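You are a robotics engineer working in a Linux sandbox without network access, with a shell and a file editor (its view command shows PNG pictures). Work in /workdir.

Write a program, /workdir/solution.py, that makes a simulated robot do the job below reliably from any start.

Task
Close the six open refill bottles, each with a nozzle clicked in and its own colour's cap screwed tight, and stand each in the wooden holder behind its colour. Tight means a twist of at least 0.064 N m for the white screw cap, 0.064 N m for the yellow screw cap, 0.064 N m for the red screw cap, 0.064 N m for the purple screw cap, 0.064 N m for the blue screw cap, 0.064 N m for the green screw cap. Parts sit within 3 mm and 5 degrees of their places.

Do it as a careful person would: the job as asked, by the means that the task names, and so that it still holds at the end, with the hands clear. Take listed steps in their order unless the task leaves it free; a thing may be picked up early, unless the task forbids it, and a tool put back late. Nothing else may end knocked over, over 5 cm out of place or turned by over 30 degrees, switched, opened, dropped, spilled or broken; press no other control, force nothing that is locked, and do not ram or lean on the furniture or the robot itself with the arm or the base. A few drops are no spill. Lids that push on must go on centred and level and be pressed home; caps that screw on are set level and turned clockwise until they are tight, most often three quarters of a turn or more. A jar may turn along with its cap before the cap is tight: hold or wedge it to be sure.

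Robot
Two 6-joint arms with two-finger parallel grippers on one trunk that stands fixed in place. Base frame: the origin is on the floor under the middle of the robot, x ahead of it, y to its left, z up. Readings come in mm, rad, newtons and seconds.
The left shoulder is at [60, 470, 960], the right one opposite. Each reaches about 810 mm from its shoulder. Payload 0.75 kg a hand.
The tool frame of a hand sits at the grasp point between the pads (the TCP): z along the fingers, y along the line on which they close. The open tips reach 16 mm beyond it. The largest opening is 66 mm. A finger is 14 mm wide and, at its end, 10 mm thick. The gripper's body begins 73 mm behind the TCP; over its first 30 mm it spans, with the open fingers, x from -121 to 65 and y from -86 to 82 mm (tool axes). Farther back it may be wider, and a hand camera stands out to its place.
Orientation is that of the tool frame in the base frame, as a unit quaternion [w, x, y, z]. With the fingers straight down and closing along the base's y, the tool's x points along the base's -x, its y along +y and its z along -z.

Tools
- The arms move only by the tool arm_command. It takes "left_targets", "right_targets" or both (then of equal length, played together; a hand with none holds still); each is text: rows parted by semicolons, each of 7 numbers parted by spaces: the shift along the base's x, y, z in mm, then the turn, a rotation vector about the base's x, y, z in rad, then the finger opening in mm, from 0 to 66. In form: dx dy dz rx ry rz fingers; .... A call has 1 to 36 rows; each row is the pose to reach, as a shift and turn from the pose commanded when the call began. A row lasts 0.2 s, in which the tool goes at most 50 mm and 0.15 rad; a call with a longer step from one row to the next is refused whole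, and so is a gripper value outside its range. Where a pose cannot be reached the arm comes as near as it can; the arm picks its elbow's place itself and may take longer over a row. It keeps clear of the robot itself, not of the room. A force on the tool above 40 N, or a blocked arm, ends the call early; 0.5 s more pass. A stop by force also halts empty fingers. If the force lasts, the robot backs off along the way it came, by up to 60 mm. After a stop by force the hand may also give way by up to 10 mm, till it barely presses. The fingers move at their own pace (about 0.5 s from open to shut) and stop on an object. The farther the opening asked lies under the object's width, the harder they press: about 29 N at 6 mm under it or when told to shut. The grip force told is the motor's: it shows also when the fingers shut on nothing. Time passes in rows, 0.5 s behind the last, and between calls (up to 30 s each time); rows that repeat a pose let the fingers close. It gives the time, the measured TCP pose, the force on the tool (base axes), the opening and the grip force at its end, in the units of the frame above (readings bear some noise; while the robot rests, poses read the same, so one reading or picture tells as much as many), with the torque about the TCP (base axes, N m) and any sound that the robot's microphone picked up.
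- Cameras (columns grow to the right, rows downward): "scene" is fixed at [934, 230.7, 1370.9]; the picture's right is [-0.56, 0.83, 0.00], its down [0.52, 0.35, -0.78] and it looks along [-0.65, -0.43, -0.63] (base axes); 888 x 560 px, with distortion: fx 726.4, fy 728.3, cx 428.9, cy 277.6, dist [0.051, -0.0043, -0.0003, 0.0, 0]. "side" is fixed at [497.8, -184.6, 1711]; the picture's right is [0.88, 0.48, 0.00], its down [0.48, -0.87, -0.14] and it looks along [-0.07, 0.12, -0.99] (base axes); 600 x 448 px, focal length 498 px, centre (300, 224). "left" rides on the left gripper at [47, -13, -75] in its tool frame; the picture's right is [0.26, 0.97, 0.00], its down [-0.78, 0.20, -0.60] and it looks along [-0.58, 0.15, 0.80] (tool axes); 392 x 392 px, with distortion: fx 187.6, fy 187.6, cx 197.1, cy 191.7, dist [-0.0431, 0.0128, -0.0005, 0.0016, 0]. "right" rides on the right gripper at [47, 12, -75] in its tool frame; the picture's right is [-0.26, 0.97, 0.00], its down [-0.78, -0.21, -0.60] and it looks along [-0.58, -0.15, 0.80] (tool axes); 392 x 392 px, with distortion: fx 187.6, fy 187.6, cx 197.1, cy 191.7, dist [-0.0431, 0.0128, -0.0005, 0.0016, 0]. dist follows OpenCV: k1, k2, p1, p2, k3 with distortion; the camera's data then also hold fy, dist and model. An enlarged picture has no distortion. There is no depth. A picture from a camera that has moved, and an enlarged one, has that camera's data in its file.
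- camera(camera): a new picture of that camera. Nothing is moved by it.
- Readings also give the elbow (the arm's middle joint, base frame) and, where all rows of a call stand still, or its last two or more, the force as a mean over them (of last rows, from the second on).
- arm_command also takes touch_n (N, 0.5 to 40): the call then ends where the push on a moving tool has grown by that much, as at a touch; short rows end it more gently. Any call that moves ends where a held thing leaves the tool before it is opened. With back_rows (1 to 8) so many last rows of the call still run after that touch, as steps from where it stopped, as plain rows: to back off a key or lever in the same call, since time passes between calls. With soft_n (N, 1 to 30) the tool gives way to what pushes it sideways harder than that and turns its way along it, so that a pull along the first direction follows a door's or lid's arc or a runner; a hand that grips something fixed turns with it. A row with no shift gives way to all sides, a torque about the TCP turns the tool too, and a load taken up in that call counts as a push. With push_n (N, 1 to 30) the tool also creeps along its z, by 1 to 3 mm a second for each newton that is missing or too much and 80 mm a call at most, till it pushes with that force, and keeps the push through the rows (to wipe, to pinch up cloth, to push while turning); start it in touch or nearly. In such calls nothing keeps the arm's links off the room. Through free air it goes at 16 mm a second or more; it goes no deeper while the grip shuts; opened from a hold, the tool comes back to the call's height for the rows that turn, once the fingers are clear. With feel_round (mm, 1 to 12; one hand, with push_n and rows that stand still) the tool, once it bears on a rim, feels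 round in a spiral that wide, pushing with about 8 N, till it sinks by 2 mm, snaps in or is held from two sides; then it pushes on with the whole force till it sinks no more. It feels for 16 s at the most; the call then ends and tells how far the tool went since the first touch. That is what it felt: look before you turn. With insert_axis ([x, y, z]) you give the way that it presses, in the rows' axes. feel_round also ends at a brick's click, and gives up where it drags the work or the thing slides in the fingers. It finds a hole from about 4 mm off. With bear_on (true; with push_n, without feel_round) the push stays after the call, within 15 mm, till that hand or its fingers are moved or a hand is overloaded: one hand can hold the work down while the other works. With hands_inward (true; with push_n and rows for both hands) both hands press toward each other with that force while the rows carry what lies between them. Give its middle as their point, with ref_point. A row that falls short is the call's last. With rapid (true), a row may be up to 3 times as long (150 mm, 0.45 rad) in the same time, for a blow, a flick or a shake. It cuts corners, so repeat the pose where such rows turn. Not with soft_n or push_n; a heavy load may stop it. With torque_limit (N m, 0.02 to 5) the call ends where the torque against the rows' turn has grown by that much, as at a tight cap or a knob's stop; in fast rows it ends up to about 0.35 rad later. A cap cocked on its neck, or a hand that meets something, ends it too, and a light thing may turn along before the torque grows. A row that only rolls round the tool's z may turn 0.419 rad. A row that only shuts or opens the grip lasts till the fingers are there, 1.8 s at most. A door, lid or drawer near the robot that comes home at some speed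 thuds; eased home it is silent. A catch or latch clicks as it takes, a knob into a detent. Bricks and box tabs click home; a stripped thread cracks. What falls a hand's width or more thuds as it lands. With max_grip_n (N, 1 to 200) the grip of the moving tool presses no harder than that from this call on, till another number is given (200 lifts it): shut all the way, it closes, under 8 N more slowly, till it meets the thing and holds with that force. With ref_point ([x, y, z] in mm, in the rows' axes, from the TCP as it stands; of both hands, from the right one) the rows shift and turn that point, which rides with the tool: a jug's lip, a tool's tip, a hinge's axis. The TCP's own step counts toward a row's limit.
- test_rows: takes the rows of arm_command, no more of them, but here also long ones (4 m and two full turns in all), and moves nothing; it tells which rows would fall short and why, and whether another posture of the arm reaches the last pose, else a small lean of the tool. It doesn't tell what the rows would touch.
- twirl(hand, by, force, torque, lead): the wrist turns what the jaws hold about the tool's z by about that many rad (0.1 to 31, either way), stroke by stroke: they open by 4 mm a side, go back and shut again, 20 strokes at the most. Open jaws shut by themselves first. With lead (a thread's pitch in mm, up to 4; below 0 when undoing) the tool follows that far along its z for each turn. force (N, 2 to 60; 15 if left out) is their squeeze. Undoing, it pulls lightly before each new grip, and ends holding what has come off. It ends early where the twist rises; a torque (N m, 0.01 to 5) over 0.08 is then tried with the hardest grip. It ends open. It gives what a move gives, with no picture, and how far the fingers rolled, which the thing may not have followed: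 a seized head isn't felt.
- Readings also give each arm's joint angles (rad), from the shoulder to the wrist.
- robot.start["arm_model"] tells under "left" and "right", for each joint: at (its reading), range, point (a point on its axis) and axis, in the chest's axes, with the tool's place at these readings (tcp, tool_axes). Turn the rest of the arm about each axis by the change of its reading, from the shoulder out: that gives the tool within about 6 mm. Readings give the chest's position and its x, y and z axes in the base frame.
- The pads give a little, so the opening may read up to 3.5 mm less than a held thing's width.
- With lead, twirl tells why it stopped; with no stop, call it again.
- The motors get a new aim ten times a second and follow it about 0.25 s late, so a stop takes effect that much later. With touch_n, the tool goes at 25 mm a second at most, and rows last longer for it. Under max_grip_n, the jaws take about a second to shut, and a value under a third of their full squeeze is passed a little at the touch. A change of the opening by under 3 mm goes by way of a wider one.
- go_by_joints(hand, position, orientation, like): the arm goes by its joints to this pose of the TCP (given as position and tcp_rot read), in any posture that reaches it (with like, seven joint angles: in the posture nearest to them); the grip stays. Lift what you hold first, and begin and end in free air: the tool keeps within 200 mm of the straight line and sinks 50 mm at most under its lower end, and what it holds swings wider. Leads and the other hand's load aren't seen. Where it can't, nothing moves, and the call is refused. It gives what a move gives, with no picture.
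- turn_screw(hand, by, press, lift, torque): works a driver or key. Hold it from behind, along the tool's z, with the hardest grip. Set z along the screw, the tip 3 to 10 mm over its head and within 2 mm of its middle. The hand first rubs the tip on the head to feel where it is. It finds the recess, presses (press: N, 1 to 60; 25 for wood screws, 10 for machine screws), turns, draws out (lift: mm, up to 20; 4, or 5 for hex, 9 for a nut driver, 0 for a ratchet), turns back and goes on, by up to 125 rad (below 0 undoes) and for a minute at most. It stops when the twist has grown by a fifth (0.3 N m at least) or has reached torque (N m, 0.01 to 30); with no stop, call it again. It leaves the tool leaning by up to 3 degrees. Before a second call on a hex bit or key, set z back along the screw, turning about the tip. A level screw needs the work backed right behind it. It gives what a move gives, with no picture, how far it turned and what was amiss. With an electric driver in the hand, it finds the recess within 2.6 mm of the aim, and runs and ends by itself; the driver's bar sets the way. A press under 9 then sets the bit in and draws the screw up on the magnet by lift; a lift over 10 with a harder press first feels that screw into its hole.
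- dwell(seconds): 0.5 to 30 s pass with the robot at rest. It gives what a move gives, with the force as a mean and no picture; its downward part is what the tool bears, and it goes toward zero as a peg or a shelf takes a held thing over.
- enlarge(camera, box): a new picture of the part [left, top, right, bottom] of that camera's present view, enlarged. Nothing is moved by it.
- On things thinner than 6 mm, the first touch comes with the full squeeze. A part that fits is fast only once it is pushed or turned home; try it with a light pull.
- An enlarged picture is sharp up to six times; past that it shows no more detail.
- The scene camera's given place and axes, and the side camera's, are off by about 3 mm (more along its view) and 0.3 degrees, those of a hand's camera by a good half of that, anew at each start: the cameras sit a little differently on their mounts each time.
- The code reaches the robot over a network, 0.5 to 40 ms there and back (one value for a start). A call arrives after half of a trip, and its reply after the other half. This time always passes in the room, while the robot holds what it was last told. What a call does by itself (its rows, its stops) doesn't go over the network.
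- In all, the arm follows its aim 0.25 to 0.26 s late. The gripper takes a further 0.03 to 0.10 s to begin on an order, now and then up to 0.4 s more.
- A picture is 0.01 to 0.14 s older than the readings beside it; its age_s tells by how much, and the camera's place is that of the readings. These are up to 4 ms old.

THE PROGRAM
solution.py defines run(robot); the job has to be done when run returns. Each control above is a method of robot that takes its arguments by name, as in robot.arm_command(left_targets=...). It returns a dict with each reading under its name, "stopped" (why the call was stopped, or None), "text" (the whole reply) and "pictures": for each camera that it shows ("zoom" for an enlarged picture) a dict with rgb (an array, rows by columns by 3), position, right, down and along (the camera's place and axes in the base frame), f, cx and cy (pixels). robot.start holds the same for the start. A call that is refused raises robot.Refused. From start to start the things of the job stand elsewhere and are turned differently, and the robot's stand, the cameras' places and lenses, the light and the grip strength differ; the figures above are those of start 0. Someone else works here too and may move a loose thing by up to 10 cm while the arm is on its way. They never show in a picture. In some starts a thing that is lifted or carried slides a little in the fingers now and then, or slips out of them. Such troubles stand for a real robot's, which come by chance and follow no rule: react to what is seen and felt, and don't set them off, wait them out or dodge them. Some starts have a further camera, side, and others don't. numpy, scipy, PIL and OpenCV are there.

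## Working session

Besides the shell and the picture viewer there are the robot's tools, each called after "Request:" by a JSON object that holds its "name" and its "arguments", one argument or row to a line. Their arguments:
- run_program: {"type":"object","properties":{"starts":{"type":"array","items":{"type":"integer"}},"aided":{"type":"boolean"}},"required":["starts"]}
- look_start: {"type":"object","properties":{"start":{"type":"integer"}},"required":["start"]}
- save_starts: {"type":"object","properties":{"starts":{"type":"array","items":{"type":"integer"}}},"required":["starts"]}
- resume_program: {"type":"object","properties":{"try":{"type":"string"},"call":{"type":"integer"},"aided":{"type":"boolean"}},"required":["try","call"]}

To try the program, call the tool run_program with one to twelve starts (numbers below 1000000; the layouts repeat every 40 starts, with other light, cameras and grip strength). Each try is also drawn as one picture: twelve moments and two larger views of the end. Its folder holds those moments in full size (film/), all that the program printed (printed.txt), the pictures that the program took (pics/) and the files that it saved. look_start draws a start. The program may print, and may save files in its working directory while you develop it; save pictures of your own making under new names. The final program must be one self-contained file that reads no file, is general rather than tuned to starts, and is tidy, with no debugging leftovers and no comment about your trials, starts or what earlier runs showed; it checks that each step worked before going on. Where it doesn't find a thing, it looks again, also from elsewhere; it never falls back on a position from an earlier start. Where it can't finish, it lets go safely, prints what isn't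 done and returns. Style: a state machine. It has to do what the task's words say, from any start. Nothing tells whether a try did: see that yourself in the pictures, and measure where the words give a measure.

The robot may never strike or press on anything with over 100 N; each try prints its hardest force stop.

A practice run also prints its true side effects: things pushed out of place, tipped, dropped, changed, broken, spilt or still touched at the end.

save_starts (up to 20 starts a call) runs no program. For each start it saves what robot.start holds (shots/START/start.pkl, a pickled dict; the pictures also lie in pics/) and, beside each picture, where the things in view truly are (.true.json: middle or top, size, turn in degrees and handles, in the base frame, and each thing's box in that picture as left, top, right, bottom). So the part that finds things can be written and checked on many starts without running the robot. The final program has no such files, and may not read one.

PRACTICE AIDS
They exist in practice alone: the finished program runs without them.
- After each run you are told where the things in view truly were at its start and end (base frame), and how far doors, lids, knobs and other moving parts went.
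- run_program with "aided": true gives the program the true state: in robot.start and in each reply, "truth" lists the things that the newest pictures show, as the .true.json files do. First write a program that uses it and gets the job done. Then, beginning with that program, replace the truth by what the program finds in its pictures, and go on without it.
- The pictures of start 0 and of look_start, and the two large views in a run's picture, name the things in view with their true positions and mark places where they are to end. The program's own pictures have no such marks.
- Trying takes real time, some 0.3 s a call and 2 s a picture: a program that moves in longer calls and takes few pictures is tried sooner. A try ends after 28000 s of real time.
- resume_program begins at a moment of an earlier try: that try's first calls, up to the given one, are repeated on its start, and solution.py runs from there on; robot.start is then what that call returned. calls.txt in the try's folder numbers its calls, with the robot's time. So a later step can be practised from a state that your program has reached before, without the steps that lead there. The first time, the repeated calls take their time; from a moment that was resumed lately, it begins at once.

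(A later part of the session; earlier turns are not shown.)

```bash
cd /workdir; cat src/p7_plan.py
```

```text
# ---------------------------------------------------------------------------
# Planning. A hand comes down on a thing and leaves it straight upward, and it
# crosses the bench above everything, so only the low poses need to be clear.
# ---------------------------------------------------------------------------

Grip = collections.namedtuple("Grip", "low depth opening width")
Station = collections.namedtuple("Station", "arm pose cost")
Carry = collections.namedtuple("Carry", "thing station goal cost")
Fitting = collections.namedtuple("Fitting", "clear close entered")

# Heights of a thing over its goal: clear of all there, about to touch, and surely on its way in.
ON_BENCH = Fitting(14.0, 4.0, 2.0)
IN_MOUTH = Fitting(15.0, 10.5, 6.4)
ON_NECK = Fitting(38.0, 13.0, 3.0)
IN_HOLE = Fitting(30.0, 22.0, 2.5)

# low: height of the fingertips on the thing; depth: how far behind the tips its axis passes.
GRIPS = {NOZZLE: Grip(11.8, 3.5, 30.0, 10.8), CAP: Grip(4.0, 9.0, 44.0, 24.5),
         BOTTLE: Grip(58.5, 5.0, 34.0, 14.0), PLUGGED_BOTTLE: Grip(58.5, 5.0, 34.0, 14.0),
         CLOSED_BOTTLE: Grip(CAP_SEAT + 4.0, 9.0, 44.0, 24.5)}
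TILTS = np.radians(np.arange(-104, 105, 8))
TURNS = np.array([turn(Z * angle) for angle in np.linspace(0, 2 * np.pi, 30, endpoint=False)])
SIGHT = Block(np.r_[corners((44, 50), (-14, 14), (-75,)), corners((6, 14), (-4, 4), (-5,))])
HEADROOM = 125.0
CARRY_COST = 2.5
SCREW_OPENING = 50.0
SCREW_HEIGHT = 20.0


class Blocked(Trouble):
    """There is no way to do a step as things stand."""


def grasp(shape, tilt):
    """The tool's pose in the frame of a thing that it holds, tilted off the thing's axis."""
    grip, axes = GRIPS[shape], turn(-Y * tilt) @ DOWN
    height = grip.low + grip.depth * np.cos(tilt) + 5.1 * abs(np.sin(tilt))
    return Z * height - axes @ [3.4, 0, 15 - grip.depth], axes


def round_about(origin, tool):
    """All the ways to have a tool pose that is given in the frame of an upright thing."""
    return compose((origin, TURNS), tool)


def lying_grasp(shape, pose, tilt):
    """The tool's pose that grasps a lying thing from above; NaN where the bench is in the way."""
    along = pose[1][:, 2]
    across = unit(np.cross(Z, along)) * (1 if tilt > 0 else -1)
    tool = compose((pose[0], np.c_[np.cross(across, along), across, along]), grasp(shape, tilt))
    sunk = TABLE + 0.7 - place(tool, hand_corners(0)[0])[:, 2].min()
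    return shifted(tool, Z * (max(sunk, 0) if sunk < 2 and abs(tilt) > 0.6 else np.nan))


def stacked(poses):
    return tuple(np.array(column) for column in zip(*poses))


def standing_grasps(shape, origin):
    """Tool poses, by tilt and turn, that hold a thing standing here."""
    return stacked([round_about(origin + (0 if abs(tilt) < 1.3 else np.nan), grasp(shape, tilt)) for tilt in TILTS])


def laying_grasps(shape, spot):
    """Tool poses, by tilt and heading, that hold a thing lying here."""
    return stacked([round_about(spot * [1, 1, 0], lying_grasp(shape, shape.lying(0), tilt)) for tilt in TILTS])


def pick_grasps(thing):
    if thing.lean() < 0.7:
        return standing_grasps(thing.whole(), thing.pose()[0])
    return tuple(part[:, None] for part in stacked([lying_grasp(thing.whole(), thing.pose(), tilt) for tilt in TILTS]))


def hand_corners(opening):
    """The corners of the finger blades, and those of the rest of the hand."""
    parts = [place(at, block.points) for block, at in hand_parts(opening)]
    return np.concatenate(parts[0:4:2]), np.concatenate([parts[1], *parts[3:], LENS.points])


def clearances(parts, poses, centres, radii):
    """For each of many tool poses, the least distance from parts of the hand to some balls."""
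    local = (centres - poses[0][:, None]) @ poses[1]
    return np.min([(block.distance((local - at[0]) @ at[1]) - radii).min(1, initial=99) for block, at in parts], 0)


def excess(value):
    return np.maximum(value, 0) ** 2


class Planner:
    def __init__(self, world):
        self.world = world
        self.shown, self.bare = np.zeros((2, *BENCH.shape[:2]))
        self.tray, self.span = np.zeros((0, 3)), (0.0, 0.0)

    def take_stock(self):
        """Note the tray, and the stretch of the bench that the job's things mark out."""
        things = [thing for thing in self.world.placed() if not thing.parent]
        racked = [thing.pose()[0][:2] for thing in things if thing.shape is RACKED_NOZZLE]
        if len(racked) > 2:
            middle, size, angle = cv2.minAreaRect(np.float32(racked))
            runs = [np.linspace(-side / 2 - 10, side / 2 + 10, int(side / 7) + 4) for side in size]
            self.tray = place((np.r_[middle, TABLE + 9], turn(Z * np.radians(angle))), corners(*runs, (0,)))
        reach = np.concatenate([place(thing.pose(), thing.shape.balls()[0]) for thing in things] + [self.tray])
        self.span = reach[:, 0].min(), reach[:, 0].max()
        for thing in things:
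            if thing.kind in ("bottle", "cap"):
                self.bare[norm(BENCH - thing.middle()[:2]) < 18] = 99

    def balls(self, ignore=()):
        """Centres and radii of the balls that fill everything at rest, but for some things."""
        centres, radii = [self.tray], [np.full(len(self.tray), 4.0)]
        for thing in self.world.placed():
            if thing not in (*self.world.held(), *ignore):
                more_centres, more_radii = thing.shape.balls()
                centres, radii = centres + [place(thing.pose(), more_centres)], radii + [more_radii]
        return np.concatenate(centres), np.concatenate(radii)

    def level(self):
        """The height above which a hand and its load are clear of everything."""
        centres, radii = self.balls()
        return max((centres[:, 2] + radii).max(initial=0), BASE.points[:, 2].max()) + 16

    def costs(self, arm, poses, opening, balls):
        """How awkward each of many tool poses is; infinite where it is out of reach or not clear."""
        tips, body = (poses[0][..., None, :] + points @ poses[1].swapaxes(-1, -2) for points in hand_corners(opening))
        joints, halfway, raised = (arm.solve(shifted(poses, Z * HEADROOM * part), margin)
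                                   for part, margin in ((0, 0.17), (0.5, 0.08), (1, 0.08)))
        able = (abs(joints - halfway) + abs(raised - halfway) < 1.5).all(-1) & (body[..., 2].min(-1) > TABLE + 8)
        costs = np.full(able.shape, np.inf)
        if not able.any():
            return costs
        joints, tips, body, poses = joints[able], tips[able], body[able], (poses[0][able], poses[1][able])
        centres, radii = balls
        near = norm(centres - poses[0].mean(0)) < 200
        centres, radii, whole = centres[near], radii[near], (np.zeros(3), np.eye(3))
        room = np.min([clearances(hand_parts(opening) + [(LENS, whole)], poses, centres, radii),
                       body[..., 2].min(1) - TABLE - 4, BASE.distance(np.hstack([tips, body])).min(1) - 15], 0)
        overhang = np.where(body[..., 2] < TABLE + 200, body[..., 0], 0).max(1) - self.span[1]
        pads = poses[0].mean(0) - Z * 12
        ray = pads + np.outer(np.arange(25, 250, 12), unit(self.world.lenses["scene"].eye - pads))
        hidden = (0.6 * ramp(clearances([(SIGHT, whole)], poses, centres, radii), 4, -2)
                  + 0.5 * ramp(clearances(hand_parts(opening), poses, ray, 0), 12, 0))
        tilt = np.arccos(np.clip(-poses[1][:, 2, 2], -1, 1))
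        strain = (3 * excess(1 - joints[:, 2]) + 3 * excess(0.7 - joints[:, 4])
                  + 0.2 * joints[:, 3] ** 2 + 0.02 * joints[:, 5] ** 2)
        cost = 2 * tilt ** 2 + strain + hidden + excess(12 - room) / 20 + excess(overhang - 55) / 2000
        costs[able] = np.where(room > 2.5, cost, np.inf)
        return costs

    def table(self, poses, shape, ignore):
        """The costs of grasps, by arm, tilt and turn."""
        balls = self.balls(ignore)
        return np.array([self.costs(arm, poses, GRIPS[shape].opening, balls) for arm in self.world.arms.values()])

    def pick_table(self, thing):
        partners = [thing.parent] if thing.parent in self.world.bottles.values() else []
        return self.table(pick_grasps(thing), thing.whole(), [thing, *partners])

    def put_table(self, shape, origin, ignore):
        return self.table(standing_grasps(shape, origin), shape, ignore)

    def screw_costs(self, origin, ignore):
        """For each arm, how awkward it is to turn a cap right round on a bottle that stands here."""
        poses, costs = round_about(origin, (Z * (CAP_SEAT + SCREW_HEIGHT), DOWN)), []
        for arm in self.world.arms.values():
            able = np.isfinite(arm.solve(poses, 0.3)).all(1)
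            ways = self.costs(arm, poses, SCREW_OPENING, self.balls(ignore))[able]
            costs.append(0.7 * ways.min() + 0.3 * ways.max() if able.sum() > 23 else np.inf)
        return np.array(costs)

    def screw_station(self, bottle, cap):
        """The tool's pose at the start of a stroke, with the wrist turned back as far as it goes."""
        costs = self.screw_costs(bottle.pose()[0], [bottle, cap])
        if np.isinf(costs.min()):
            raise Blocked(f"the cap on the {bottle} cannot be turned where it stands")
        arm = self.world.arms[SIDES[costs.argmin()]]
        poses = round_about(cap.pose()[0], (Z * SCREW_HEIGHT, DOWN))
        best = np.nanargmin(arm.solve(poses, 0.3)[:, 5])
        return Station(arm, (poses[0][best], poses[1][best]), costs.min())

    def put_costs(self, thing, goal):
        """The costs of the tool poses, by turn, that have a held thing upright at a goal."""
        poses = round_about(goal.origin(), invert(thing.local()))
        return self.costs(thing.parent, poses, GRIPS[thing.shape].opening, self.balls(goal.partners))

    def put_pose(self, thing, goal):
        costs = self.put_costs(thing, goal)
        if np.isinf(costs.min()):
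            raise Blocked(f"the {thing} cannot be set down there the way it is held")
        return compose((goal.origin(), TURNS[costs.argmin()]), invert(thing.local()))

    def spots(self, ignore, room=28.0):
        """Places on the bare bench with room round them."""
        doubtful = np.float32((self.shown + self.bare == 0) | (self.bare < 0.7 * self.shown))
        free = cv2.blur(doubtful, (29, 29)) < 0.04
        spots = BENCH[5::11, 5::11][free[5::11, 5::11]]
        spots = spots[(spots[:, 0] > self.span[0] + 15) & (spots[:, 0] < self.span[1] - 20)]
        centres, radii = self.balls(ignore)
        spots = spots[(norm(spots[:, None] - centres[:, :2]) - radii).min(1) > room]
        spots = spots[np.min([norm(spots - point[:2]) for point in SHOULDER.values()], 0) < 690]
        spots = spots[np.argsort(abs(spots[:, 1]) + 0.5 * spots[:, 0])]
        chosen = []
        for spot in spots:
            if all(norm(spot - other) > 28 for other in chosen):
                chosen.append(spot)
        return [np.r_[spot, TABLE] for spot in chosen[:45]]

    def carry(self, thing, picks, puts, goal, later=0.0):
        """The cheapest way to take a thing up so that the same grasp can set it down."""
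        total = picks + puts.min(2, keepdims=True)
        side, *way = np.unravel_index(total.argmin(), total.shape)
        pose = tuple(part[tuple(way)] for part in pick_grasps(thing))
        station = Station(self.world.arms[SIDES[side]], pose, picks[(side, *way)])
        return Carry(thing, station, goal, total.min() + CARRY_COST + later)

    def direct(self, thing, goal):
        puts = self.put_table(thing.whole(), goal.origin(), [thing, *goal.partners])
        return self.carry(thing, self.pick_table(thing), puts, goal)

    def route(self, thing, goal):
        """The first carry on the cheapest way to a goal, with a halt on the bench if that helps."""
        shape, picks = thing.whole(), self.pick_table(thing)
        puts = self.put_table(shape, goal.origin(), [thing, *goal.partners])
        ways = [self.carry(thing, picks, puts, goal)]
        if ways[0].cost > 4 * CARRY_COST and np.isfinite(picks.min() + puts.min()):
            for spot in self.spots([thing]):
                halts = self.put_table(shape, spot, [thing])
                ways.append(self.carry(thing, picks, halts, Spot(spot), link(halts, puts) + CARRY_COST))
            if thing.lean() > 0.7 and np.isinf(min(way.cost for way in ways)):
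                ways += self.layings(thing, picks, puts)
        return min(ways, key=lambda way: way.cost)

    def layings(self, thing, picks, puts):
        """Carries that lay a lying thing down again so that it can be stood up from there."""
        ways = []
        for spot in self.spots([thing], room=thing.shape.extent + 12)[:20]:
            poses = laying_grasps(thing.whole(), spot)
            halts = self.table(poses, thing.whole(), [thing])
            onward = np.minimum((halts + puts.min(2, keepdims=True)).min((0, 1)), 4 * CARRY_COST + halts[:, 19:22].min((0, 1)))
            total = picks.min(2, keepdims=True) + halts + onward
            _, tilt, heading = best = np.unravel_index(total.argmin(), total.shape)
            only = np.full(halts.shape, np.inf)
            only[best] = halts[best]
            bed = Spot(spot, laid=(poses[0][tilt, heading], poses[1][tilt, heading]))
            ways.append(self.carry(thing, picks, only, bed, onward[heading] + 2 * CARRY_COST))
        return ways

    def workplace(self, bottle, cap, hole):
        """The spot to screw a bottle's cap on at; None if it is best left where it stands."""
        picks, cap_picks = self.pick_table(bottle), self.pick_table(cap)
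        shelves = self.put_table(CLOSED_BOTTLE, hole.origin(), [bottle, cap])
        ways = []
        for spot in [None] * int(bottle.lean() < 0.2) + self.spots([bottle]):
            origin = bottle.pose()[0] if spot is None else spot
            cost = self.screw_costs(origin, [bottle]).min()
            if np.isfinite(cost):
                here = self.put_table(CLOSED_BOTTLE, origin, [bottle])
                cost += min(link(cap_picks, here), 4 * CARRY_COST) + min(link(here, shelves), 6 * CARRY_COST)
                ways.append((cost + (0 if spot is None else min(link(picks, here), 6 * CARRY_COST) + CARRY_COST), spot))
        if not ways:
            raise Blocked(f"there is no place to screw the cap on the {bottle}")
        return min(ways, key=lambda way: way[0])[1]


def link(picks, puts):
    """The cost of one carry between two tables of grasps."""
    return (picks.min(2) + puts.min(2)).min() + CARRY_COST


class Spot:
    """A goal on the bench. A thing that is to lie there has its tool pose given."""
    carrier, partners, fitting = None, (), ON_BENCH

    def __init__(self, point, laid=None):
        self.point, self.laid = point, laid

    def origin(self):
        return self.point


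class Socket:
    """A goal on another thing: a bottle's mouth or neck, or a hole of the holder."""
    laid = None

    def __init__(self, carrier, point, fitting):
        self.carrier, self.point, self.fitting = carrier, point, fitting
        self.partners = (carrier,) if carrier.kind == "bottle" else ()

    def origin(self):
        return place(self.carrier.pose(), self.point)
```

```bash
cd /workdir; cat src/p8_hands.py
```

```text
# ---------------------------------------------------------------------------
# Handling: the moves of which the job is made, and the looks that guide them.
# ---------------------------------------------------------------------------

PARKING = np.array([230.0, 0.0, 50.0])
CREEP = spread([0.3, 0.05, 0.3], [0.002, 0.005, 0.002])
CLICK_FORCES = (5, 8, 11, 14, 17, 20, 23)
STARTING_FORCE, TIGHTENING_FORCE = 14.0, 31.0


class Hands:
    def __init__(self, world, planner):
        self.world, self.planner = world, planner

    def lowest(self, arm, pose):
        """The height of the lowest point of a hand and its load, at a tool pose."""
        heights = [place(pose, points)[:, 2].min() for points in hand_corners(arm.opening)]
        for thing in self.world.riders(arm):
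            centres, radii = thing.shape.balls()
            heights.append((place(compose(pose, thing.local()), centres)[:, 2] - radii).min())
        return min(heights)

    def above(self, arm, pose):
        return shifted(pose, Z * max(0, self.planner.level() - self.lowest(arm, pose)))

    def guard(self, arm, done):
        """Make sure that a move ran to its end, and that the load is still there."""
        reason = arm.stopped or "it fell short"
        for thing in self.world.riders(arm):
            if not done:
                arm.grip(0)
            if arm.width < 0.4 * GRIPS[thing.whole()].width:
                thing.hand_over(None, np.zeros(6))
                thing.placed = thing.seen = False
                raise Trouble(f"the {thing} slipped out of the fingers")
        if not done:
            raise Trouble(f"the {arm.side} arm was stopped: {reason}")

    def rise(self, arm):
        pose = self.above(arm, arm.pose())
        if pose[0][2] > arm.pose()[0][2] + 4:
            self.guard(arm, arm.glide(pose))

    def cross(self, arm, pose, opening=None):
        """Go over everything to above a pose, the straight way and without tipping the load."""
        self.rise(arm)
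        start, end, level = arm.pose(), self.above(arm, pose), self.planner.level()
        way, path = arm.solve(end) - arm.joints, []
        if np.isnan(way).any():
            raise Trouble(f"the {arm.side} arm cannot reach that far")
        for part in np.linspace(0, 1, int(max(abs(way).max() / 0.24, norm(end[0] - start[0]) / 36)) + 2)[1:]:
            joints = arm.joints + way * part
            axes = arm.pose(joints)[1]
            for thing in self.world.riders(arm):
                axis = thing.local()[1][:, 2]
                axes = swing(axes @ axis, unit((start[1] * (1 - part) + end[1] * part) @ axis)) @ axes
            straight = arm.solve(self.above(arm, (start[0] + (end[0] - start[0]) * part, axes)))
            joints = straight if abs(straight - joints).max() < 0.7 else joints
            while self.lowest(arm, arm.pose(joints)) < level - 3 and joints[1] > JOINT_LOW[1]:
                joints[1] -= 0.01
            path.append(joints)
        self.guard(arm, arm.follow(path, opening))

    def park(self, arm):
        if norm(arm.pose()[0] - SHOULDER[arm.side] - PARKING) > 60 and not self.world.riders(arm):
            self.cross(arm, (SHOULDER[arm.side] + PARKING, DOWN))

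    def travel(self, arm, pose, opening=None):
        for other in self.world.arms.values():
            if other is not arm:
                self.park(other)
        self.cross(arm, pose, opening)

    def outlook(self, arm, point, swivel):
        """Bring a hand's camera to look down on a point of the bench; tells whether it can."""
        way = (point - SHOULDER[arm.side]) * [1, 1, 0]
        axes = turn(Z * (np.arctan2(way[1], way[0]) + swivel)) @ DOWN
        way += axes[:, 0] * 120
        spot = SHOULDER[arm.side] + unit(way) * np.clip(norm(way), 240, 480)
        for thing in self.world.riders(arm):
            axes = swing(axes @ thing.local()[1][:, 2], Z if thing.kind == "bottle" else axes @ thing.local()[1][:, 2]) @ axes
        pose = np.r_[np.clip(spot[:2], [240, -470], [560, 470]), TABLE + 220], axes
        if np.isnan(arm.solve(pose, 0.1)).any():
            return False
        self.travel(arm, pose)
        return True

    def overlook(self, arm, things):
        """Before going down, check that nothing round the things has been moved."""
        world, missing = self.world, self.world.missing()
        world.study(world.picture(arm.side))
        world.study_closely(["scene"], things, 110)
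        if any(thing.misses for thing in world.placed() if thing not in missing):
            world.study(world.picture(arm.side, things[0].middle(), 110))
        for thing in world.missing():
            if thing not in missing:
                raise Trouble(f"the {thing} is no longer where it was")

    def peer(self, arm, things, others=()):
        """A close look, that has to show the things."""
        radius = 18 + min(max(thing.shape.extent for thing in things), 45)
        shown = self.world.study_closely([*others, arm.side], things, radius)
        if not shown.issuperset(things):
            for thing in things:
                thing.loosen(thing.play() * (thing not in shown))
            shown |= self.world.study_closely([arm.side, *self.world.fixed], things, radius + 15)
        for thing in things:
            if thing not in shown:
                thing.miss()
                raise Trouble(f"the {thing} does not show where it should be")

    def home_in(self, arm, pose, tolerance):
        self.guard(arm, arm.settle(pose, tolerance))

    def take(self, thing, station, opening=None):
        """Come down on a thing and shut the fingers on it."""
        arm, grip = station.arm, GRIPS[thing.whole()]
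        offset = compose(invert((thing.pose()[0], thing.pose()[1] if thing.lean() > 0.7 else np.eye(3))), station.pose)

        def aim(height):
            point, axes = thing.pose()
            return shifted(compose((point, axes if thing.lean() > 0.7 else np.eye(3)), offset), Z * height)

        self.travel(arm, station.pose, opening or grip.opening)
        self.overlook(arm, [thing])
        self.guard(arm, arm.glide(aim(24)))
        self.peer(arm, [thing])
        self.home_in(arm, aim(0), 2.0)
        self.peer(arm, [thing])
        self.home_in(arm, aim(0), 0.9)
        before = thing.pose()
        arm.grip(0)
        if not 0.6 * grip.width < arm.width < grip.width + 4:
            arm.grip(grip.opening)
            thing.loosen(thing.play())
            raise Trouble(f"the fingers did not close properly on the {thing}")
        point, axes = compose(invert(arm.pose()), before)
        thing.shape = thing.whole()
        thing.restart((point * [1, 0, 1], swing(axes[:, 2], unit(axes[:, 2] * [1, 0, 1])) @ axes),
                      spread([0.9, 0.3, 0.9], 0.012), arm)
        for other in self.world.riders(None, "nozzle") * (thing.kind == "nozzle"):
            other.loosen(0.4 * other.play())

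    def put(self, thing, goal):
        """Carry a held thing to its goal, set it in or down, and let go."""
        arm, fitting = thing.parent, goal.fitting
        if norm(thing.pose()[0] - goal.origin()) > fitting.entered + 2 or not goal.carrier:
            self.bring(arm, thing, goal)
            self.lower(arm, thing, goal)
        clicked = fitting is IN_MOUTH and self.click(arm, thing, goal)
        self.unload(arm, thing, goal.origin())
        arm.grip(GRIPS[thing.shape].opening)
        self.leave(thing, goal)
        if clicked:
            self.world.plug(goal.carrier)
        self.guard(arm, arm.glide(shifted(arm.pose(), Z * 25)))
        self.peer(arm, [goal.carrier if clicked else thing], ["scene"])

    def bring(self, arm, thing, goal):
        """Bring a held thing to just over its goal."""
        self.rise(arm)
        thing.loosen(CREEP)
        self.world.study_closely([arm.side], [thing], 45)
        tool = goal.laid or self.planner.put_pose(thing, goal)
        things = [thing, *goal.partners]

        def aim(height):
            point, axes = thing.local()
            upright = swing(tool[1] @ axes[:, 2], Z) @ tool[1]
            return shifted(tool if goal.laid else (goal.origin() - upright @ point, upright), Z * height)

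        self.travel(arm, aim(0))
        thing.loosen(CREEP)
        self.overlook(arm, things)
        if self.lowest(arm, aim(goal.fitting.clear)) < self.lowest(arm, arm.pose()):
            self.home_in(arm, aim(goal.fitting.clear), 2.0)
        self.peer(arm, things, self.world.fixed)
        self.home_in(arm, aim(goal.fitting.close), 1.4)
        if goal.carrier:
            self.peer(arm, things, ["scene"])
            self.home_in(arm, aim(goal.fitting.close), 0.9)

    def bear(self, arm, thing, point, sink, force=None, roll=0.0, gain=0.6):
        """One small step with a held thing: down, back over a point, and to upright."""
        at, axes = thing.pose()
        tilt = np.cross(axes[:, 2], Z) * 0.3
        shift = (point - at) * [gain, gain, 0] - Z * sink + np.cross(tilt, arm.pose()[0] - at)
        self.guard(arm, arm.push(np.r_[shift, tilt], arm.force[2] if force is None else force, roll))

    def lower(self, arm, thing, goal):
        """Let a held thing down into its goal; the soft joints keep it from pressing hard."""
        fitting, start = goal.fitting, arm.pose()
        if goal.laid:
            self.guard(arm, arm.glide(shifted(start, -Z * fitting.close)))
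            return

        def height():
            return thing.pose()[0][2] - goal.origin()[2]

        self.guard(arm, arm.glide(shifted(start, -Z * min(height() + 0.5, height() - fitting.entered + 1.5)), pace=4.0))
        for attempt in range(12):
            if height() < fitting.entered:
                return
            wobble = turn(Z * 2.4 * attempt) @ X * 0.12 * attempt
            roll = 0.1 * (-1) ** attempt * (fitting is ON_NECK)
            self.bear(arm, thing, goal.origin() + wobble, np.clip(0.5 * (4.5 - arm.force[2]), -1, 1.5), roll=roll)
        raise Trouble(f"the {thing} does not go in")

    def click(self, arm, nozzle, goal):
        """Press a nozzle ever harder into its bottle; tells whether it clicked."""
        for force in CLICK_FORCES:
            self.bear(arm, nozzle, goal.origin(), 0, force)
            if arm.snapped:
                self.bear(arm, nozzle, goal.origin(), 0, 9)
                return nozzle.pose()[0][2] - goal.origin()[2] < 2.5
        return False

    def unload(self, arm, thing, point):
        """Take the push off a held thing, so that the hand stays put when it lets go."""
        for _ in range(3):
            if arm.force[2] > 4:
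                self.bear(arm, thing, point, 0, force=0)

    def leave(self, thing, goal):
        """Note where a thing is that has just been let go."""
        point, axes = thing.pose()
        if goal.laid:
            heading = np.arctan2(axes[1, 2], axes[0, 2])
            thing.turn_up(shifted(thing.shape.lying(heading), thing.middle() * [1, 1, 0]), spread([4, 4, 1], [0.04, 0.04, 0.15]))
        elif not goal.carrier:
            thing.restart((np.r_[point[:2], TABLE], np.eye(3)), spread([2, 2, 0.1], 0))
        else:
            height = np.clip(place(invert(goal.carrier.pose()), point)[2] - goal.point[2], -6, 6)
            play = 1.5 if goal.fitting is IN_HOLE else 0.3
            thing.restart((goal.point + Z * height, np.eye(3)), spread([play, play, 1.5], [0.025, 0.025, 0]), goal.carrier)
            goal.carrier.loosen(spread([1.5, 1.5, 0], 0) if goal.partners else spread([0.3, 0.3, 0], [0, 0, 0.002]))

    def stroke(self, bottle, cap, force):
        """Bear down on a cap and turn it clockwise as far as the wrist goes; returns the twists felt."""
        station = self.planner.screw_station(bottle, cap)
        arm, goal, twists = station.arm, Socket(bottle, cap.local()[0] * Z, ON_NECK), []
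        self.take(cap, station, SCREW_OPENING)
        try:
            for part in (0.5, 1.0):
                self.bear(arm, cap, goal.origin(), 0, force * part)
            for _ in range(int((JOINT_HIGH[5] - 0.25 - arm.joints[5]) / 0.52)):
                self.bear(arm, cap, goal.origin(), 0, force, roll=0.52)
                twists.append(arm.moment[2])
            self.unload(arm, cap, goal.origin())
        finally:
            arm.grip(SCREW_OPENING)
            self.leave(cap, goal)
        self.guard(arm, arm.glide(shifted(arm.pose(), Z * 20)))
        self.peer(arm, [cap, bottle], ["scene"])
        return twists
```

```bash
cd /workdir; cat src/p9_job.py; cat dev/hz.py; cat dev/ed.py dev/build.py
```

```text
# ---------------------------------------------------------------------------
# The job, as a state machine: each state does its part and returns the next.
# ---------------------------------------------------------------------------

PATIENCE = 7
MOST_CARRIES = 6
MOST_STROKES = 7
TIGHT_TWIST = 0.10
TILES = np.c_[corners(np.arange(270, 760, 120), np.arange(-420, 450, 140), (TABLE + 25,))]
STAGES = {"nozzle": "has no nozzle clicked in", "cap": "has no cap on", "screw": "is not screwed tight",
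          "shelve": "is not in the holder"}


class Job:
    def __init__(self, robot):
        self.robot, self.world = robot, World(robot)
        self.planner = Planner(self.world)
        self.hands = Hands(self.world, self.planner)
        self.labels, self.holes = np.zeros((6, 4)), {}
        self.step = self.carry = None
        self.failures, self.efforts = collections.Counter(), collections.Counter()
        self.blocked, self.lost, self.workplaces = set(), set(), {}
        self.state = self.find_holder

    def advance(self):
        try:
            self.state = self.state()
        except (Trouble, self.robot.Refused) as trouble:
            print(f"Trouble: {trouble}.")
            self.failures[self.step] += 1
            if isinstance(trouble, Blocked):
                self.blocked.add(self.step)
            self.state = self.recover

    def stage(self, colour):
        """What a colour's bottle needs next."""
        bottle = self.world.bottles[colour]
        if bottle.shape is CLOSED_BOTTLE:
            return None if bottle.parent is self.world.holder else "shelve"
        if self.world.riders(bottle, "cap"):
            return "screw"
        return "cap" if bottle.shape is PLUGGED_BOTTLE else "nozzle"

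    def sought(self):
        return [thing for thing in self.world.missing() if thing not in self.lost]

    def scan(self, view, centre, lying):
        """Study a view, and seek what is missing round a point in it."""
        world = self.world
        world.study(view)
        parts = [thing for thing in self.sought() if thing is not world.holder]
        if parts and find_parts(world, view, parts, norm(BENCH - centre[:2]) < 150, lying):
            world.study(view)
        shown, bare = bareness(world, view)
        self.planner.shown += shown
        self.planner.bare += bare
        if world.holder.seen and not self.holes:
            self.labels += label_samples(world, view)

    def nearest_arm(self, point):
        held = self.world.held()
        return held[0].parent if held else self.world.arms[min(SIDES, key=lambda side: norm(point - SHOULDER[side]))]

    # States ------------------------------------------------------------------

    def find_holder(self):
        world, hands = self.world, self.hands
        for arm in world.arms.values():
            hands.park(arm)
        views = itertools.chain((world.picture(name) for name in world.fixed),
                                (world.picture(self.nearest_arm(tile).side) for tile in TILES[14:21]
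                                 if hands.outlook(self.nearest_arm(tile), tile, 0)))
        for view in views:
            score, pose = find_holder(world, view)
            if score > 0.55:
                world.holder.turn_up(pose, spread([8, 8, 0.1], [0, 0, 0.03]))
                if world.holder in world.study(view):
                    return self.choose if self.holes else self.survey
        print("The holder was not found.")
        return self.finish

    def survey(self):
        """Look over the bench round the holder, and learn the errors of both arms on the way."""
        world = self.world
        front = place(world.holder.pose(), np.array([-70.0, -40.0, 25.0]))
        along = world.holder.pose()[1][:, 1]
        for centre in (front + along * run for run in (0, -170, 170)):
            for name in world.fixed:
                self.scan(world.picture(name, centre, 130), centre, False)
        for arm, inward in zip(world.arms.values(), (1, -1)):
            for run, swivel in ((60, 0), (150, 1.0), (0, -1.0)):
                centre = front + along * run * inward
                if self.hands.outlook(arm, centre, swivel * inward):
                    world.study(world.picture(arm.side))
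                    self.scan(world.picture(arm.side, centre, 130), centre, False)
        order = label_order(self.labels)
        holes = {colour: Socket(world.holder, HOLDER.holes[order[colour]] * [1, 1, 0] + Z * HOLDER.floor, IN_HOLE) for colour in order}
        reach = {colour: min(norm(hole.origin() - point) for point in SHOULDER.values()) for colour, hole in holes.items()}
        self.holes = {colour: holes[colour] for colour in sorted(holes, key=reach.get, reverse=True)}
        self.planner.take_stock()
        return self.choose

    def search(self):
        """Seek what is missing: first where it was last, then ever farther off and from the hands."""
        world, hands = self.world, self.hands
        if world.holder in self.sought():
            return self.find_holder
        first = self.sought()[0]
        focus = first.middle() if first.witnesses else world.holder.middle()
        focus = np.r_[focus[:2], TABLE + 25]
        tiles = [focus, *sorted(TILES, key=lambda tile: norm(tile - focus))]
        for arm in world.arms.values():
            hands.park(arm)
        for lying, by_hand, centres in ((False, False, tiles[:1]), (True, False, tiles[:1]), (True, True, tiles[:1]),
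                                        (True, False, tiles[1:]), (True, True, tiles[1:22])):
            for index, centre in enumerate(centres):
                arm = self.nearest_arm(centre)
                if by_hand and not hands.outlook(arm, centre, 0.8 * (index % 3 - 1) * (index > 0)):
                    continue
                for name in [arm.side] if by_hand else world.fixed:
                    self.scan(world.picture(name, centre, 130), centre, lying)
                    if first.seen:
                        world.study_closely(world.fixed, [first], 50)
                    if first.seen:
                        self.planner.take_stock()
                        return self.choose
        print(f"The {first} was not found.")
        self.lost.add(first)
        first.placed = False
        return self.choose

    def choose(self):
        world = self.world
        if self.sought():
            return self.search
        if world.held():
            return self.deliver
        steps = [(colour, self.stage(colour)) for colour in self.holes if world.bottles[colour].seen]
        steps = [step for step in steps if step[1] and step not in self.blocked and self.failures[step] < PATIENCE]
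        if not steps:
            return self.finish
        self.step = min(steps, key=lambda step: step[1] != "nozzle")
        return {"nozzle": self.plan_nozzle, "cap": self.plan_cap, "screw": self.screw, "shelve": self.plan_shelving}[self.step[1]]

    def plan(self, carry):
        self.efforts[self.step] += 1
        if np.isinf(carry.cost) or self.efforts[self.step] > MOST_CARRIES + self.failures[self.step]:
            raise Blocked(f"there is no way to carry the {carry.thing} to its place")
        self.carry = carry
        return self.take

    def plan_nozzle(self):
        world, planner = self.world, self.planner
        bottle = world.bottles[self.step[0]]
        if bottle.lean() > 0.7:
            return self.plan_standing(bottle)
        goal = Socket(bottle, Z * NOZZLE_SEAT, IN_MOUTH)
        nozzles = world.riders(bottle) or [thing for thing in world.riders(None, "nozzle") if thing.seen]
        if not nozzles:
            raise Blocked(f"there is no nozzle for the {bottle}")
        best = min((planner.direct(nozzle, goal) for nozzle in nozzles), key=lambda carry: (carry.cost, carry.station.cost))
        return self.plan(best if best.cost < 6 * CARRY_COST else planner.route(best.thing, goal))

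    def plan_standing(self, bottle):
        spots = self.planner.spots([bottle])
        if not spots:
            raise Blocked(f"there is no room to stand the {bottle} up")
        return self.plan(self.planner.route(bottle, Spot(min(spots, key=lambda spot: norm(spot - bottle.middle())))))

    def plan_cap(self):
        colour, planner = self.step[0], self.planner
        bottle, cap = self.world.bottles[colour], self.world.caps[colour]
        if not cap.seen:
            raise Blocked(f"the {cap} is missing")
        if colour not in self.workplaces or norm(self.workplaces[colour] - bottle.pose()[0]) > 8 or bottle.lean() > 0.7:
            spot = planner.workplace(bottle, cap, self.holes[colour])
            self.workplaces[colour] = bottle.pose()[0] if spot is None else spot
            if spot is not None:
                return self.plan(planner.route(bottle, Spot(spot)))
        return self.plan(planner.route(cap, Socket(bottle, Z * CAP_REST, ON_NECK)))

    def plan_shelving(self):
        return self.plan(self.planner.route(self.world.bottles[self.step[0]], self.holes[self.step[0]]))

    def take(self):
        self.hands.take(self.carry.thing, self.carry.station)
        return self.deliver

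    def deliver(self):
        thing, goal = self.carry.thing, self.carry.goal
        self.hands.put(thing, goal)
        self.blocked.clear()
        if goal.fitting is IN_MOUTH and thing in self.world.things:
            if thing.local()[0][2] > NOZZLE_SEAT + 0.7:
                raise Trouble(f"the nozzle in the {goal.carrier} has not clicked in")
            self.world.plug(goal.carrier)
        elif goal.fitting is IN_HOLE and (norm(thing.pose()[0] - goal.origin()) > 4 or thing.lean() > 0.08):
            thing.hand_over(None, np.zeros(6))
            raise Trouble(f"the {thing} does not stand properly in the holder")
        return self.choose

    def screw(self):
        bottle, cap = self.world.bottles[self.step[0]], self.world.caps[self.step[0]]
        self.efforts[self.step] += 1
        if self.efforts[self.step] > MOST_STROKES + self.failures[self.step]:
            raise Blocked(f"the {cap} does not get tight")
        started = cap.local()[0][2] < CAP_REST - 1.2 or self.efforts[self.step] > 2
        twists = self.hands.stroke(bottle, cap, TIGHTENING_FORCE if started else STARTING_FORCE)
        if started and np.mean(twists[-5:]) > TIGHT_TWIST and cap.local()[0][2] < CAP_SEAT + 1.0:
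            self.world.close(bottle)
        return self.choose

    def recover(self):
        """Get the hands up and clear after a trouble."""
        if self.failures[self.step] > PATIENCE + 3 or self.failures.total() > 12 * PATIENCE:
            return self.finish
        for arm in self.world.arms.values():
            self.hands.rise(arm)
        if self.world.held() and (self.step in self.blocked or self.failures[self.step] >= 3):
            return self.put_aside
        return self.choose if self.holes else self.find_holder

    def put_aside(self):
        """Set a held thing down on the bench, to take it anew."""
        thing = self.world.held()[0]
        for spot in sorted(self.planner.spots([]), key=lambda spot: norm(spot - thing.pose()[0])):
            if np.isfinite(self.planner.put_costs(thing, Spot(spot)).min()):
                self.carry = self.carry._replace(goal=Spot(spot))
                return self.deliver
        return self.finish

    def finish(self):
        for arm in self.world.arms.values():
            self.hands.park(arm)
        for colour, bottle in self.world.bottles.items():
            if self.stage(colour):
                print(f"Not done: the {bottle} {STAGES[self.stage(colour)]}.")
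        return None


def run(robot):
    job = Job(robot)
    while job.state:
        job.advance()
"""development harness: logs, checkpoints, replay"""
import sys,pickle,time,json,os,gzip,glob,traceback,copyreg
sys.path.insert(0,'/workdir/dev')
import sol
from sol import *
np.set_printoptions(precision=2,suppress=True,linewidth=220)
class Rec:
    def __init__(s,robot):
        s._r=robot; s.start=robot.start; s.Refused=robot.Refused; s.n=0; s.last=robot.start; s.f=open('log.pk','wb'); s.truth={}; s.note(robot.start)
    def note(s,r):
        if 'truth' in r: s.tr=r['truth']
    def __getattr__(s,n):
        f=getattr(s._r,n)
        def g(**kw):
            s.n+=1
            try: r=f(**kw)
            except s.Refused as e:
                pickle.dump((s.n,n,kw,str(e)),s.f); s.f.flush(); T('REFUSED',e); raise
            q=dict(r)
            if 'pictures' in q: q['pictures']={k:{a:b for a,b in p.items() if a!='rgb'} for k,p in q['pictures'].items()}
            pickle.dump((s.n,n,kw,q),s.f); s.f.flush(); s.note(r)
            if 'clock' in r:
                s.last=r; x=extra(r)
                if x or r.get('stopped'): T('   !',s.n,r.get('stopped'),x)
            return r
        return g
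def extra(r): return [l for l in r['text'].split('\n') if l.strip() and not l.startswith(('left_','right_','clock','chest')) and 'allow' not in l and not l.startswith('truth')][:3]
def calls(run):
    out={}
    with open(rundir(run)+'/log.pk','rb') as f:
        while True:
            try: c=pickle.load(f)
            except Exception: return out
            out[c[0]]=c
def rundir(run): return glob.glob('/workdir/runs/%03d_start%s'%(int(str(run).split('_')[0]),(str(run).split('_')+['*'])[1]))[0]
_FILES={}
def picfile(run,n):
    if run not in _FILES:
        fs=sorted((f for f in glob.glob(rundir(run)+'/pics/*.png') if int(os.path.basename(f).split('_')[0])),key=lambda f:int(os.path.basename(f).split('_')[0]))
        ns=[k for k,c in calls(run).items() if c[1] in('camera','enlarge') and not isinstance(c[3],str)]
        _FILES[run]=dict(zip(ns[::-1],fs[::-1]))
    return _FILES[run][n]
def picture(run,c):
    r=dict(c[3]); r['pictures']={k:dict(p,rgb=cv2.imread(picfile(run,c[0]))[...,::-1].copy()) for k,p in r['pictures'].items()}
    return r
class Done(BaseException): pass
class Replay:
    class Refused(Exception): pass
    def __init__(s,run,stop=1e9): s.run=run; s.c=calls(run); s.n=0; s.stop=stop; s.last={'clock':0}; s.tr=[]
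    def __getattr__(s,n):
        def g(**kw):
            s.n+=1
            if s.n>s.stop or s.n not in s.c: raise Done()
            c=s.c[s.n]
            if c[1]!=n: print('DIVERGED at',s.n,n,'logged',c[1]); raise Done()
            if isinstance(c[3],str): raise s.Refused(c[3])
            r=picture(s.run,c) if c[3].get('pictures') else c[3]
            if 'truth' in r: s.tr=r['truth']
            if 'clock' in r: s.last=r
            return r
        return g
def _bare(d): v=View.__new__(View); v.__dict__.update(d); return v
class _P(pickle.Pickler):
    def persistent_id(s,o):
        if isinstance(o,(Rec,Replay)): return 'robot'
        if isinstance(o,(Lathe,Rack,Fitting)):
            for k,v in vars(sol).items():
                if v is o: return k
    def reducer_override(s,o):
        if isinstance(o,View): return _bare,({k:v for k,v in vars(o).items() if k not in('rgb','smooth','layers')},)
        return NotImplemented
class _U(pickle.Unpickler):
    def persistent_load(s,i): return s.robot if i=='robot' else getattr(sol,i)
def save(job,robot):
    os.makedirs('ck',exist_ok=True); p='ck/%04d.gz'%robot.n
    if not os.path.exists(p):
        with gzip.open(p,'wb',1) as f: _P(f).dump(job)
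def load(run,n,robot):
    u=_U(gzip.open(rundir(run)+'/ck/%04d.gz'%n)); u.robot=robot; robot.n=n; return u.load()
def cks(run): return sorted(int(os.path.basename(p)[:4]) for p in glob.glob(rundir(run)+'/ck/*.gz'))
OUT=[None]
def T(*a):
    if OUT[0]: print(*a,file=OUT[0],flush=True)
def tag(t): return (t.colour[0]+t.kind[0].upper()) if t.kind in('bottle','cap') else t.kind[0].upper()
def true_of(robot,t):
    """true centre minus believed centre, true tilt, true yaw"""
    c=[x for x in getattr(robot,'tr',[]) if t.kind in x['name'].split()[-1] and (t.kind in('nozzle','holder') or x['name'].startswith(t.colour))]
    if not c: return None
    mid=place(t.pose(),Z*{'bottle':35,'cap':20.1,'nozzle':15.3,'holder':12}[t.kind])
    x=min(c,key=lambda x:norm(np.array(x['centre'])-mid)); return np.array(x['centre'])-mid,x['tilt'],x['yaw']
def err(robot,t):
    e=true_of(robot,t) if 'tr' in vars(robot) else None
    return '' if e is None or (t.kind=='nozzle' and norm(e[0])>25) else '%s:[%.1f %.1f %.1f]t%d/%.0f'%(tag(t),*e[0],e[1],np.degrees(t.lean()))
HOOK=[None]
def wrap(cls,name,before=None,after=None):
    f=getattr(cls,name)
    def g(s,*a,**k):
        if before: before(s,*a,**k)
        r=f(s,*a,**k)
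        if after: after(s,r,*a,**k)
        return r
    g.__name__=name; setattr(cls,name,g)
def _obs(W,fits,view,things=None):
    cam=[k for k,c in W.cameras.items() if c is view.camera][0]
    T('    pic',W.robot.n,cam,'f%.0f'%view.focal[0],' '.join('%s%d%s'%(tag(t.thing),round(f*100),'' if t.share>.6 else '~') for t,f in fits.items()))
    if HOOK[0]: HOOK[0](W,view,fits)
wrap(World,'observe',after=_obs)
wrap(Hands,'peer',after=lambda s,r,arm,things,*a:T('   peer',*[err(s.world.robot,t) for t in things],*(['local',t.local()[0],np.degrees(t.local()[1][:2,2])] if (t:=things[0]).parent else [])))
def _bear(s,r,arm,thing,point,sink,force=None,roll=0,**k): T('   bear',s.world.robot.n,'F',force,'off',thing.pose()[0]-point,'lean %.1f'%np.degrees(thing.lean()),'f',arm.force,'mz',arm.moment[2],'w',arm.width,'q5 %.2f'%arm.joints[5])
wrap(Hands,'bear',after=_bear)
def _settle(s,r,pose,tol,**k): g=gap(s.pose(),pose); T('   settle',s.robot.n,g[:3],np.degrees(g[3:]),'fz',s.force[2])
wrap(Arm,'settle',after=_settle)
wrap(Arm,'grip',after=lambda s,r,o,**k:T('   grip',s.robot.n,o,'w',s.width,s.squeeze))
wrap(Hands,'lower',after=lambda s,r,arm,thing,goal:T('   lowered',thing.pose()[0]-goal.origin(),'f',arm.force))
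def _stroke(s,r,b,c,f):
    R=s.world.robot; a,k=(true_of(R,t) if 'tr' in vars(R) else None for t in(b,c))
    T('  stroke F',f,'twists',np.array(r),'h %.2f'%c.local()[0][2],'rel yaw',(k[2]-a[2])%360 if a and k else None)
wrap(Hands,'stroke',after=_stroke)
def _take(s,thing,st,*a): T('  take',thing,st.arm.side,'at',thing.pose()[0].round(),'tilt %.0f'%np.degrees(np.arccos(min(1,-st.pose[1][2,2]))),'q',st.arm.solve(st.pose),'cost %.1f'%st.cost)
wrap(Hands,'take',before=_take)
wrap(Hands,'put',before=lambda s,thing,goal:T('  put',thing,'to',goal.carrier,goal.origin().round()))
def report(job):
    R=job.robot; T('  world',' '.join((err(R,t) or tag(t))+('' if t.seen else '?')+'w%d'%len(t.witnesses) for t in job.world.things))
    for a in job.world.arms.values(): T('  arm',a.side,a.belief.mean[a.errors][:6]*1000,a.belief.mean[a.errors][6:9],'mount',a.belief.mean[a.camera.part][:3])
def drive(job,robot,until=None,ck=True):
    t0=time.time(); real=sol.__dict__.get('print',print)
    def both(*a): T('PRINT',*a); (print(robot.n,*a) if ck else None)
    sol.print=both
    try:
        while job.state:
            name=job.state.__name__
            if ck: save(job,robot)
            if until and until(job): break
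            if name!='choose': T('== %d %s %s t=%.0f real=%.0f cpu=%.0f'%(robot.n,name,job.step,robot.last['clock'],time.time()-t0,time.process_time()))
            job.advance()
            if name in('survey','search'): report(job)
    except Done: pass
    except Exception: T(traceback.format_exc()); raise
    T('END',robot.n,'real=%.0f cpu=%.0f'%(time.time()-t0,time.process_time()))
def make(resume=None,until=None,prep=None):
    def run(robot):
        robot=Rec(robot); OUT[0]=open('trace.txt','w')
        job=load(*resume,robot) if resume else Job(robot)
        if resume: job.state=getattr(job,job.state.__name__)
        if prep: prep(job)
        drive(job,robot,until)
    return run
def draw(W,view,s=2,fits=None):
    im=cv2.resize(view.rgb[...,::-1],None,fx=s,fy=s,interpolation=cv2.INTER_CUBIC)
    for t in (fits or {t:None for t in W.traces(view,W.placed())}):
        for u in t.pixels(): cv2.circle(im,tuple(np.round(((u+0.5)*s-0.5)*8).astype(int).tolist()),6,(255,0,255),-1,cv2.LINE_AA,3)
        if fits: cv2.putText(im,'%s%.0f'%(tag(t.thing),fits[t]*100),tuple((t.pixels().mean(0)*s).astype(int).tolist()),0,0.45,(0,255,255),1)
    cv2.putText(im,str(W.robot.n),(4,16),0,0.6,(0,0,255),2)
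    return im
def tile(ims,cols,out,scale=1):
    h=max(i.shape[0] for i in ims);w=max(i.shape[1] for i in ims);rows=(len(ims)+cols-1)//cols
    S=np.zeros((rows*h,cols*w,3),np.uint8)
    for k,i in enumerate(ims): S[k//cols*h:k//cols*h+i.shape[0],k%cols*w:k%cols*w+i.shape[1]]=i
    if scale!=1: S=cv2.resize(S,None,fx=scale,fy=scale,interpolation=cv2.INTER_AREA)
    cv2.imwrite(out,S,[cv2.IMWRITE_JPEG_QUALITY,90])
def replay(run,pics,verbose=False,height=560,cols=3):
    """draws the fits in the given pictures, replaying from the checkpoint before each"""
    ims=[]; OUT[0]=sys.stdout if verbose else None
    def hook(W,view,fits):
        if W.robot.n in want: shots[W.robot.n]=draw(W,view,height/view.size[1],fits)
    HOOK[0]=hook; groups={}; shots={}
    for p in pics: groups.setdefault(max(c for c in cks(run) if c<p),[]).append(p)
    for c,want in groups.items():
        R=Replay(run,max(want)); job=load(run,c,R); drive(job,R,ck=False)
    ims=[shots[k][:,max(0,(shots[k].shape[1]-height)//2):][:,:height] if len(shots)>2 else shots[k] for k in sorted(shots)]
    if ims: tile(ims,min(cols,len(ims)),'/workdir/view/a.jpg')
    return job
if __name__=='__main__':
    replay(sys.argv[1],[int(a) for a in sys.argv[2:] if a.isdigit()],'-v' in sys.argv,900 if '-b' in sys.argv else 520)
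import glob
def sub(old,new,count=1):
    hits=[f for f in sorted(glob.glob('/workdir/src/p*.py')) if old in open(f).read()]
    assert len(hits)==1,(hits,old)
    s=open(hits[0]).read(); assert count==0 or s.count(old)==count,(s.count(old),old); open(hits[0],'w').write(s.replace(old,new))
def between(a,b,new):
    hits=[f for f in sorted(glob.glob('/workdir/src/p*.py')) if a in open(f).read()]
    assert len(hits)==1,(hits,a)
    s=open(hits[0]).read(); i=s.index(a); j=s.index(b,i+1) if b else len(s); open(hits[0],'w').write(s[:i]+new+s[j:])
def build(): exec(open('/workdir/dev/build.py').read())
import glob
s=''.join(open(f).read() for f in sorted(glob.glob('/workdir/src/p*.py')))
open('/workdir/dev/sol.py','w').write(s.rstrip('\n')+'\n')
```

```bash
cd /workdir; cat runs/024_start0/trace.txt | cut -c1-230
```

```text
== 189 plan_nozzle ('blue', 'nozzle') t=202 real=0 cpu=1
== 189 take ('blue', 'nozzle') t=202 real=1 cpu=1
  take nozzle right at [ 587. -341.  755.] tilt 0 q [0.23 0.92 1.04 0.   1.26 2.54] cost 3.5
    pic 192 right f188 rB75~ bB74 yC81 gC50~ N29 N51
    pic 193 scene f2184 H78~ rB20 bB80 yC76 pC79 N22 N22
    pic 195 right f698 N27
    pic 196 right f474 N82
    pic 197 scene f4414 N22 N88
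   peer 
   settle 199 [-1.11  0.42 -1.81] [-0.19  0.45 -0.19] fz 1.3
    pic 200 right f558 N94
   peer 
   settle 201 [-0.11  0.67  1.14] [ 0.01 -0.26  0.18] fz -1.6
   grip 202 0 w 10.4 28.5
== 202 deliver ('blue', 'nozzle') t=217 real=17 cpu=3
  put nozzle to blue bottle [ 497. -241.  812.]
    pic 204 right f419 rB80~ N69~
    pic 206 right f188 bB87 wB6 yC77 gC80 bC88 pC43~ N73 N83~
    pic 206 right f188 bB88 wB66 yC80 gC78 bC88 pC57~ N70 N83~
    pic 207 scene f2109 rB25 gB83 bB86 pB18 wB75 yC79 gC71 bC86 pC78 N81 N88~
    pic 208 right f185 bB80 wB61 yC82 gC83 bC82 pC52~ N70 N95~
   settle 209 [-1.75  0.48 -1.56] [-0.16 -0.37 -0.08] fz 0.9
    pic 210 scene f4224 rB20 bB88 wB64 yC71 pC75~ N33~
    pic 210 scene f4224 rB20 bB89 wB64 yC71 N83~
    pic 211 right f420 bB63 yC86~ pC66~ N0~
    pic 211 right f420 bB67 yC81~ pC66~ N47
   peer  bB:[0.5 -0.8 0.1]t0/0 local [ 5.15 -0.03 33.4 ] [ 0.6  -0.42]
   settle 212 [ 0.06 -0.81 -1.1 ] [-0.17 -0.05 -0.07] fz -0.6
    pic 213 scene f4237 rB20 bB89 wB65 yC70 pC70~ N0
    pic 213 scene f4237 rB20 bB89 wB65 yC70 pC70~ N83~
    pic 214 right f417 bB63 yC80~ pC61~ N0~
    pic 214 right f417 bB66 yC80~ pC57~ N46
   peer  bB:[0.5 -0.8 0.1]t0/0 local [ 9.2   0.25 30.55] [-4.37 -0.45]
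   settle 217 [-0.55  0.36  0.31] [-0.05  0.26 -0.03] fz -2.0
   bear 219 F None off [-0.9  -0.09  6.18] lean 0.1 f [-1.3 -1.   0.2] mz -0.02 w 10.3 q5 2.59
   lowered [-0.9  -0.09  6.18] f [-1.3 -1.   0.2]
   bear 220 F 5 off [-0.53 -0.17  5.72] lean 0.1 f [ 1.5 -0.7  8.1] mz 0.0 w 10.3 q5 2.59
   bear 221 F 8 off [-0.45 -0.08  5.83] lean 0.1 f [-0.7 -0.8  7.2] mz 0.0 w 10.3 q5 2.59
   bear 222 F 11 off [-0.61 -0.18  5.75] lean 0.1 f [-1.8 -1.4  7. ] mz -0.02 w 10.3 q5 2.59
   bear 223 F 14 off [0.26 0.23 5.98] lean 0.1 f [-2.5 -1.6 14. ] mz 0.0 w 10.4 q5 2.59
   bear 224 F 17 off [0.   0.07 5.65] lean 0.2 f [-2.4 -1.4 14. ] mz 0.01 w 10.4 q5 2.59
   bear 225 F 20 off [0.04 0.23 4.07] lean 0.1 f [ 0.5  1.  16.1] mz -0.01 w 10.4 q5 2.59
   bear 226 F 23 off [-0.12  0.12  2.46] lean 0.2 f [ 0.3 -0.4 17.8] mz 0.0 w 10.4 q5 2.59
   bear 227 F 0 off [-0.47  0.11  1.6 ] lean 0.3 f [ 0.2 -0.1 10.6] mz -0.02 w 10.3 q5 2.59
   bear 228 F 0 off [-0.63  0.21  1.62] lean 0.4 f [0.1 0.8 4.6] mz 0.0 w 10.5 q5 2.59
   bear 229 F 0 off [-0.35 -0.38  1.65] lean 0.4 f [-1.2  0.   1.8] mz -0.01 w 10.5 q5 2.59
   grip 230 30.0 w 30.5 0.1
    pic 232 scene f4383 rB23 bB88~ wB58~ yC74 pC66 N1
    pic 233 right f622 rB10~ bB93 yC67 N17
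    pic 233 right f622 rB10~ bB90 yC67 N10
    pic 234 right f434 rB9~ bB72 yC80 pC88 N12
    pic 234 right f434 rB9~ bB72 yC80 pC86 N12
    pic 235 scene f4383 rB24 bB89 wB59~ yC73 pC70 N0
PRINT Trouble: the nozzle does not show where it should be.
END 235 real=64 cpu=12
```

```bash
cd /workdir/dev; python3 hz.py 024 204 210 211 213 214 233 >/dev/null 2>&1; ls -la ../view/a.jpg
```

```text
-rw-r--r-- 1 agent agent 256675 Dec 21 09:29 ../view/a.jpg
```

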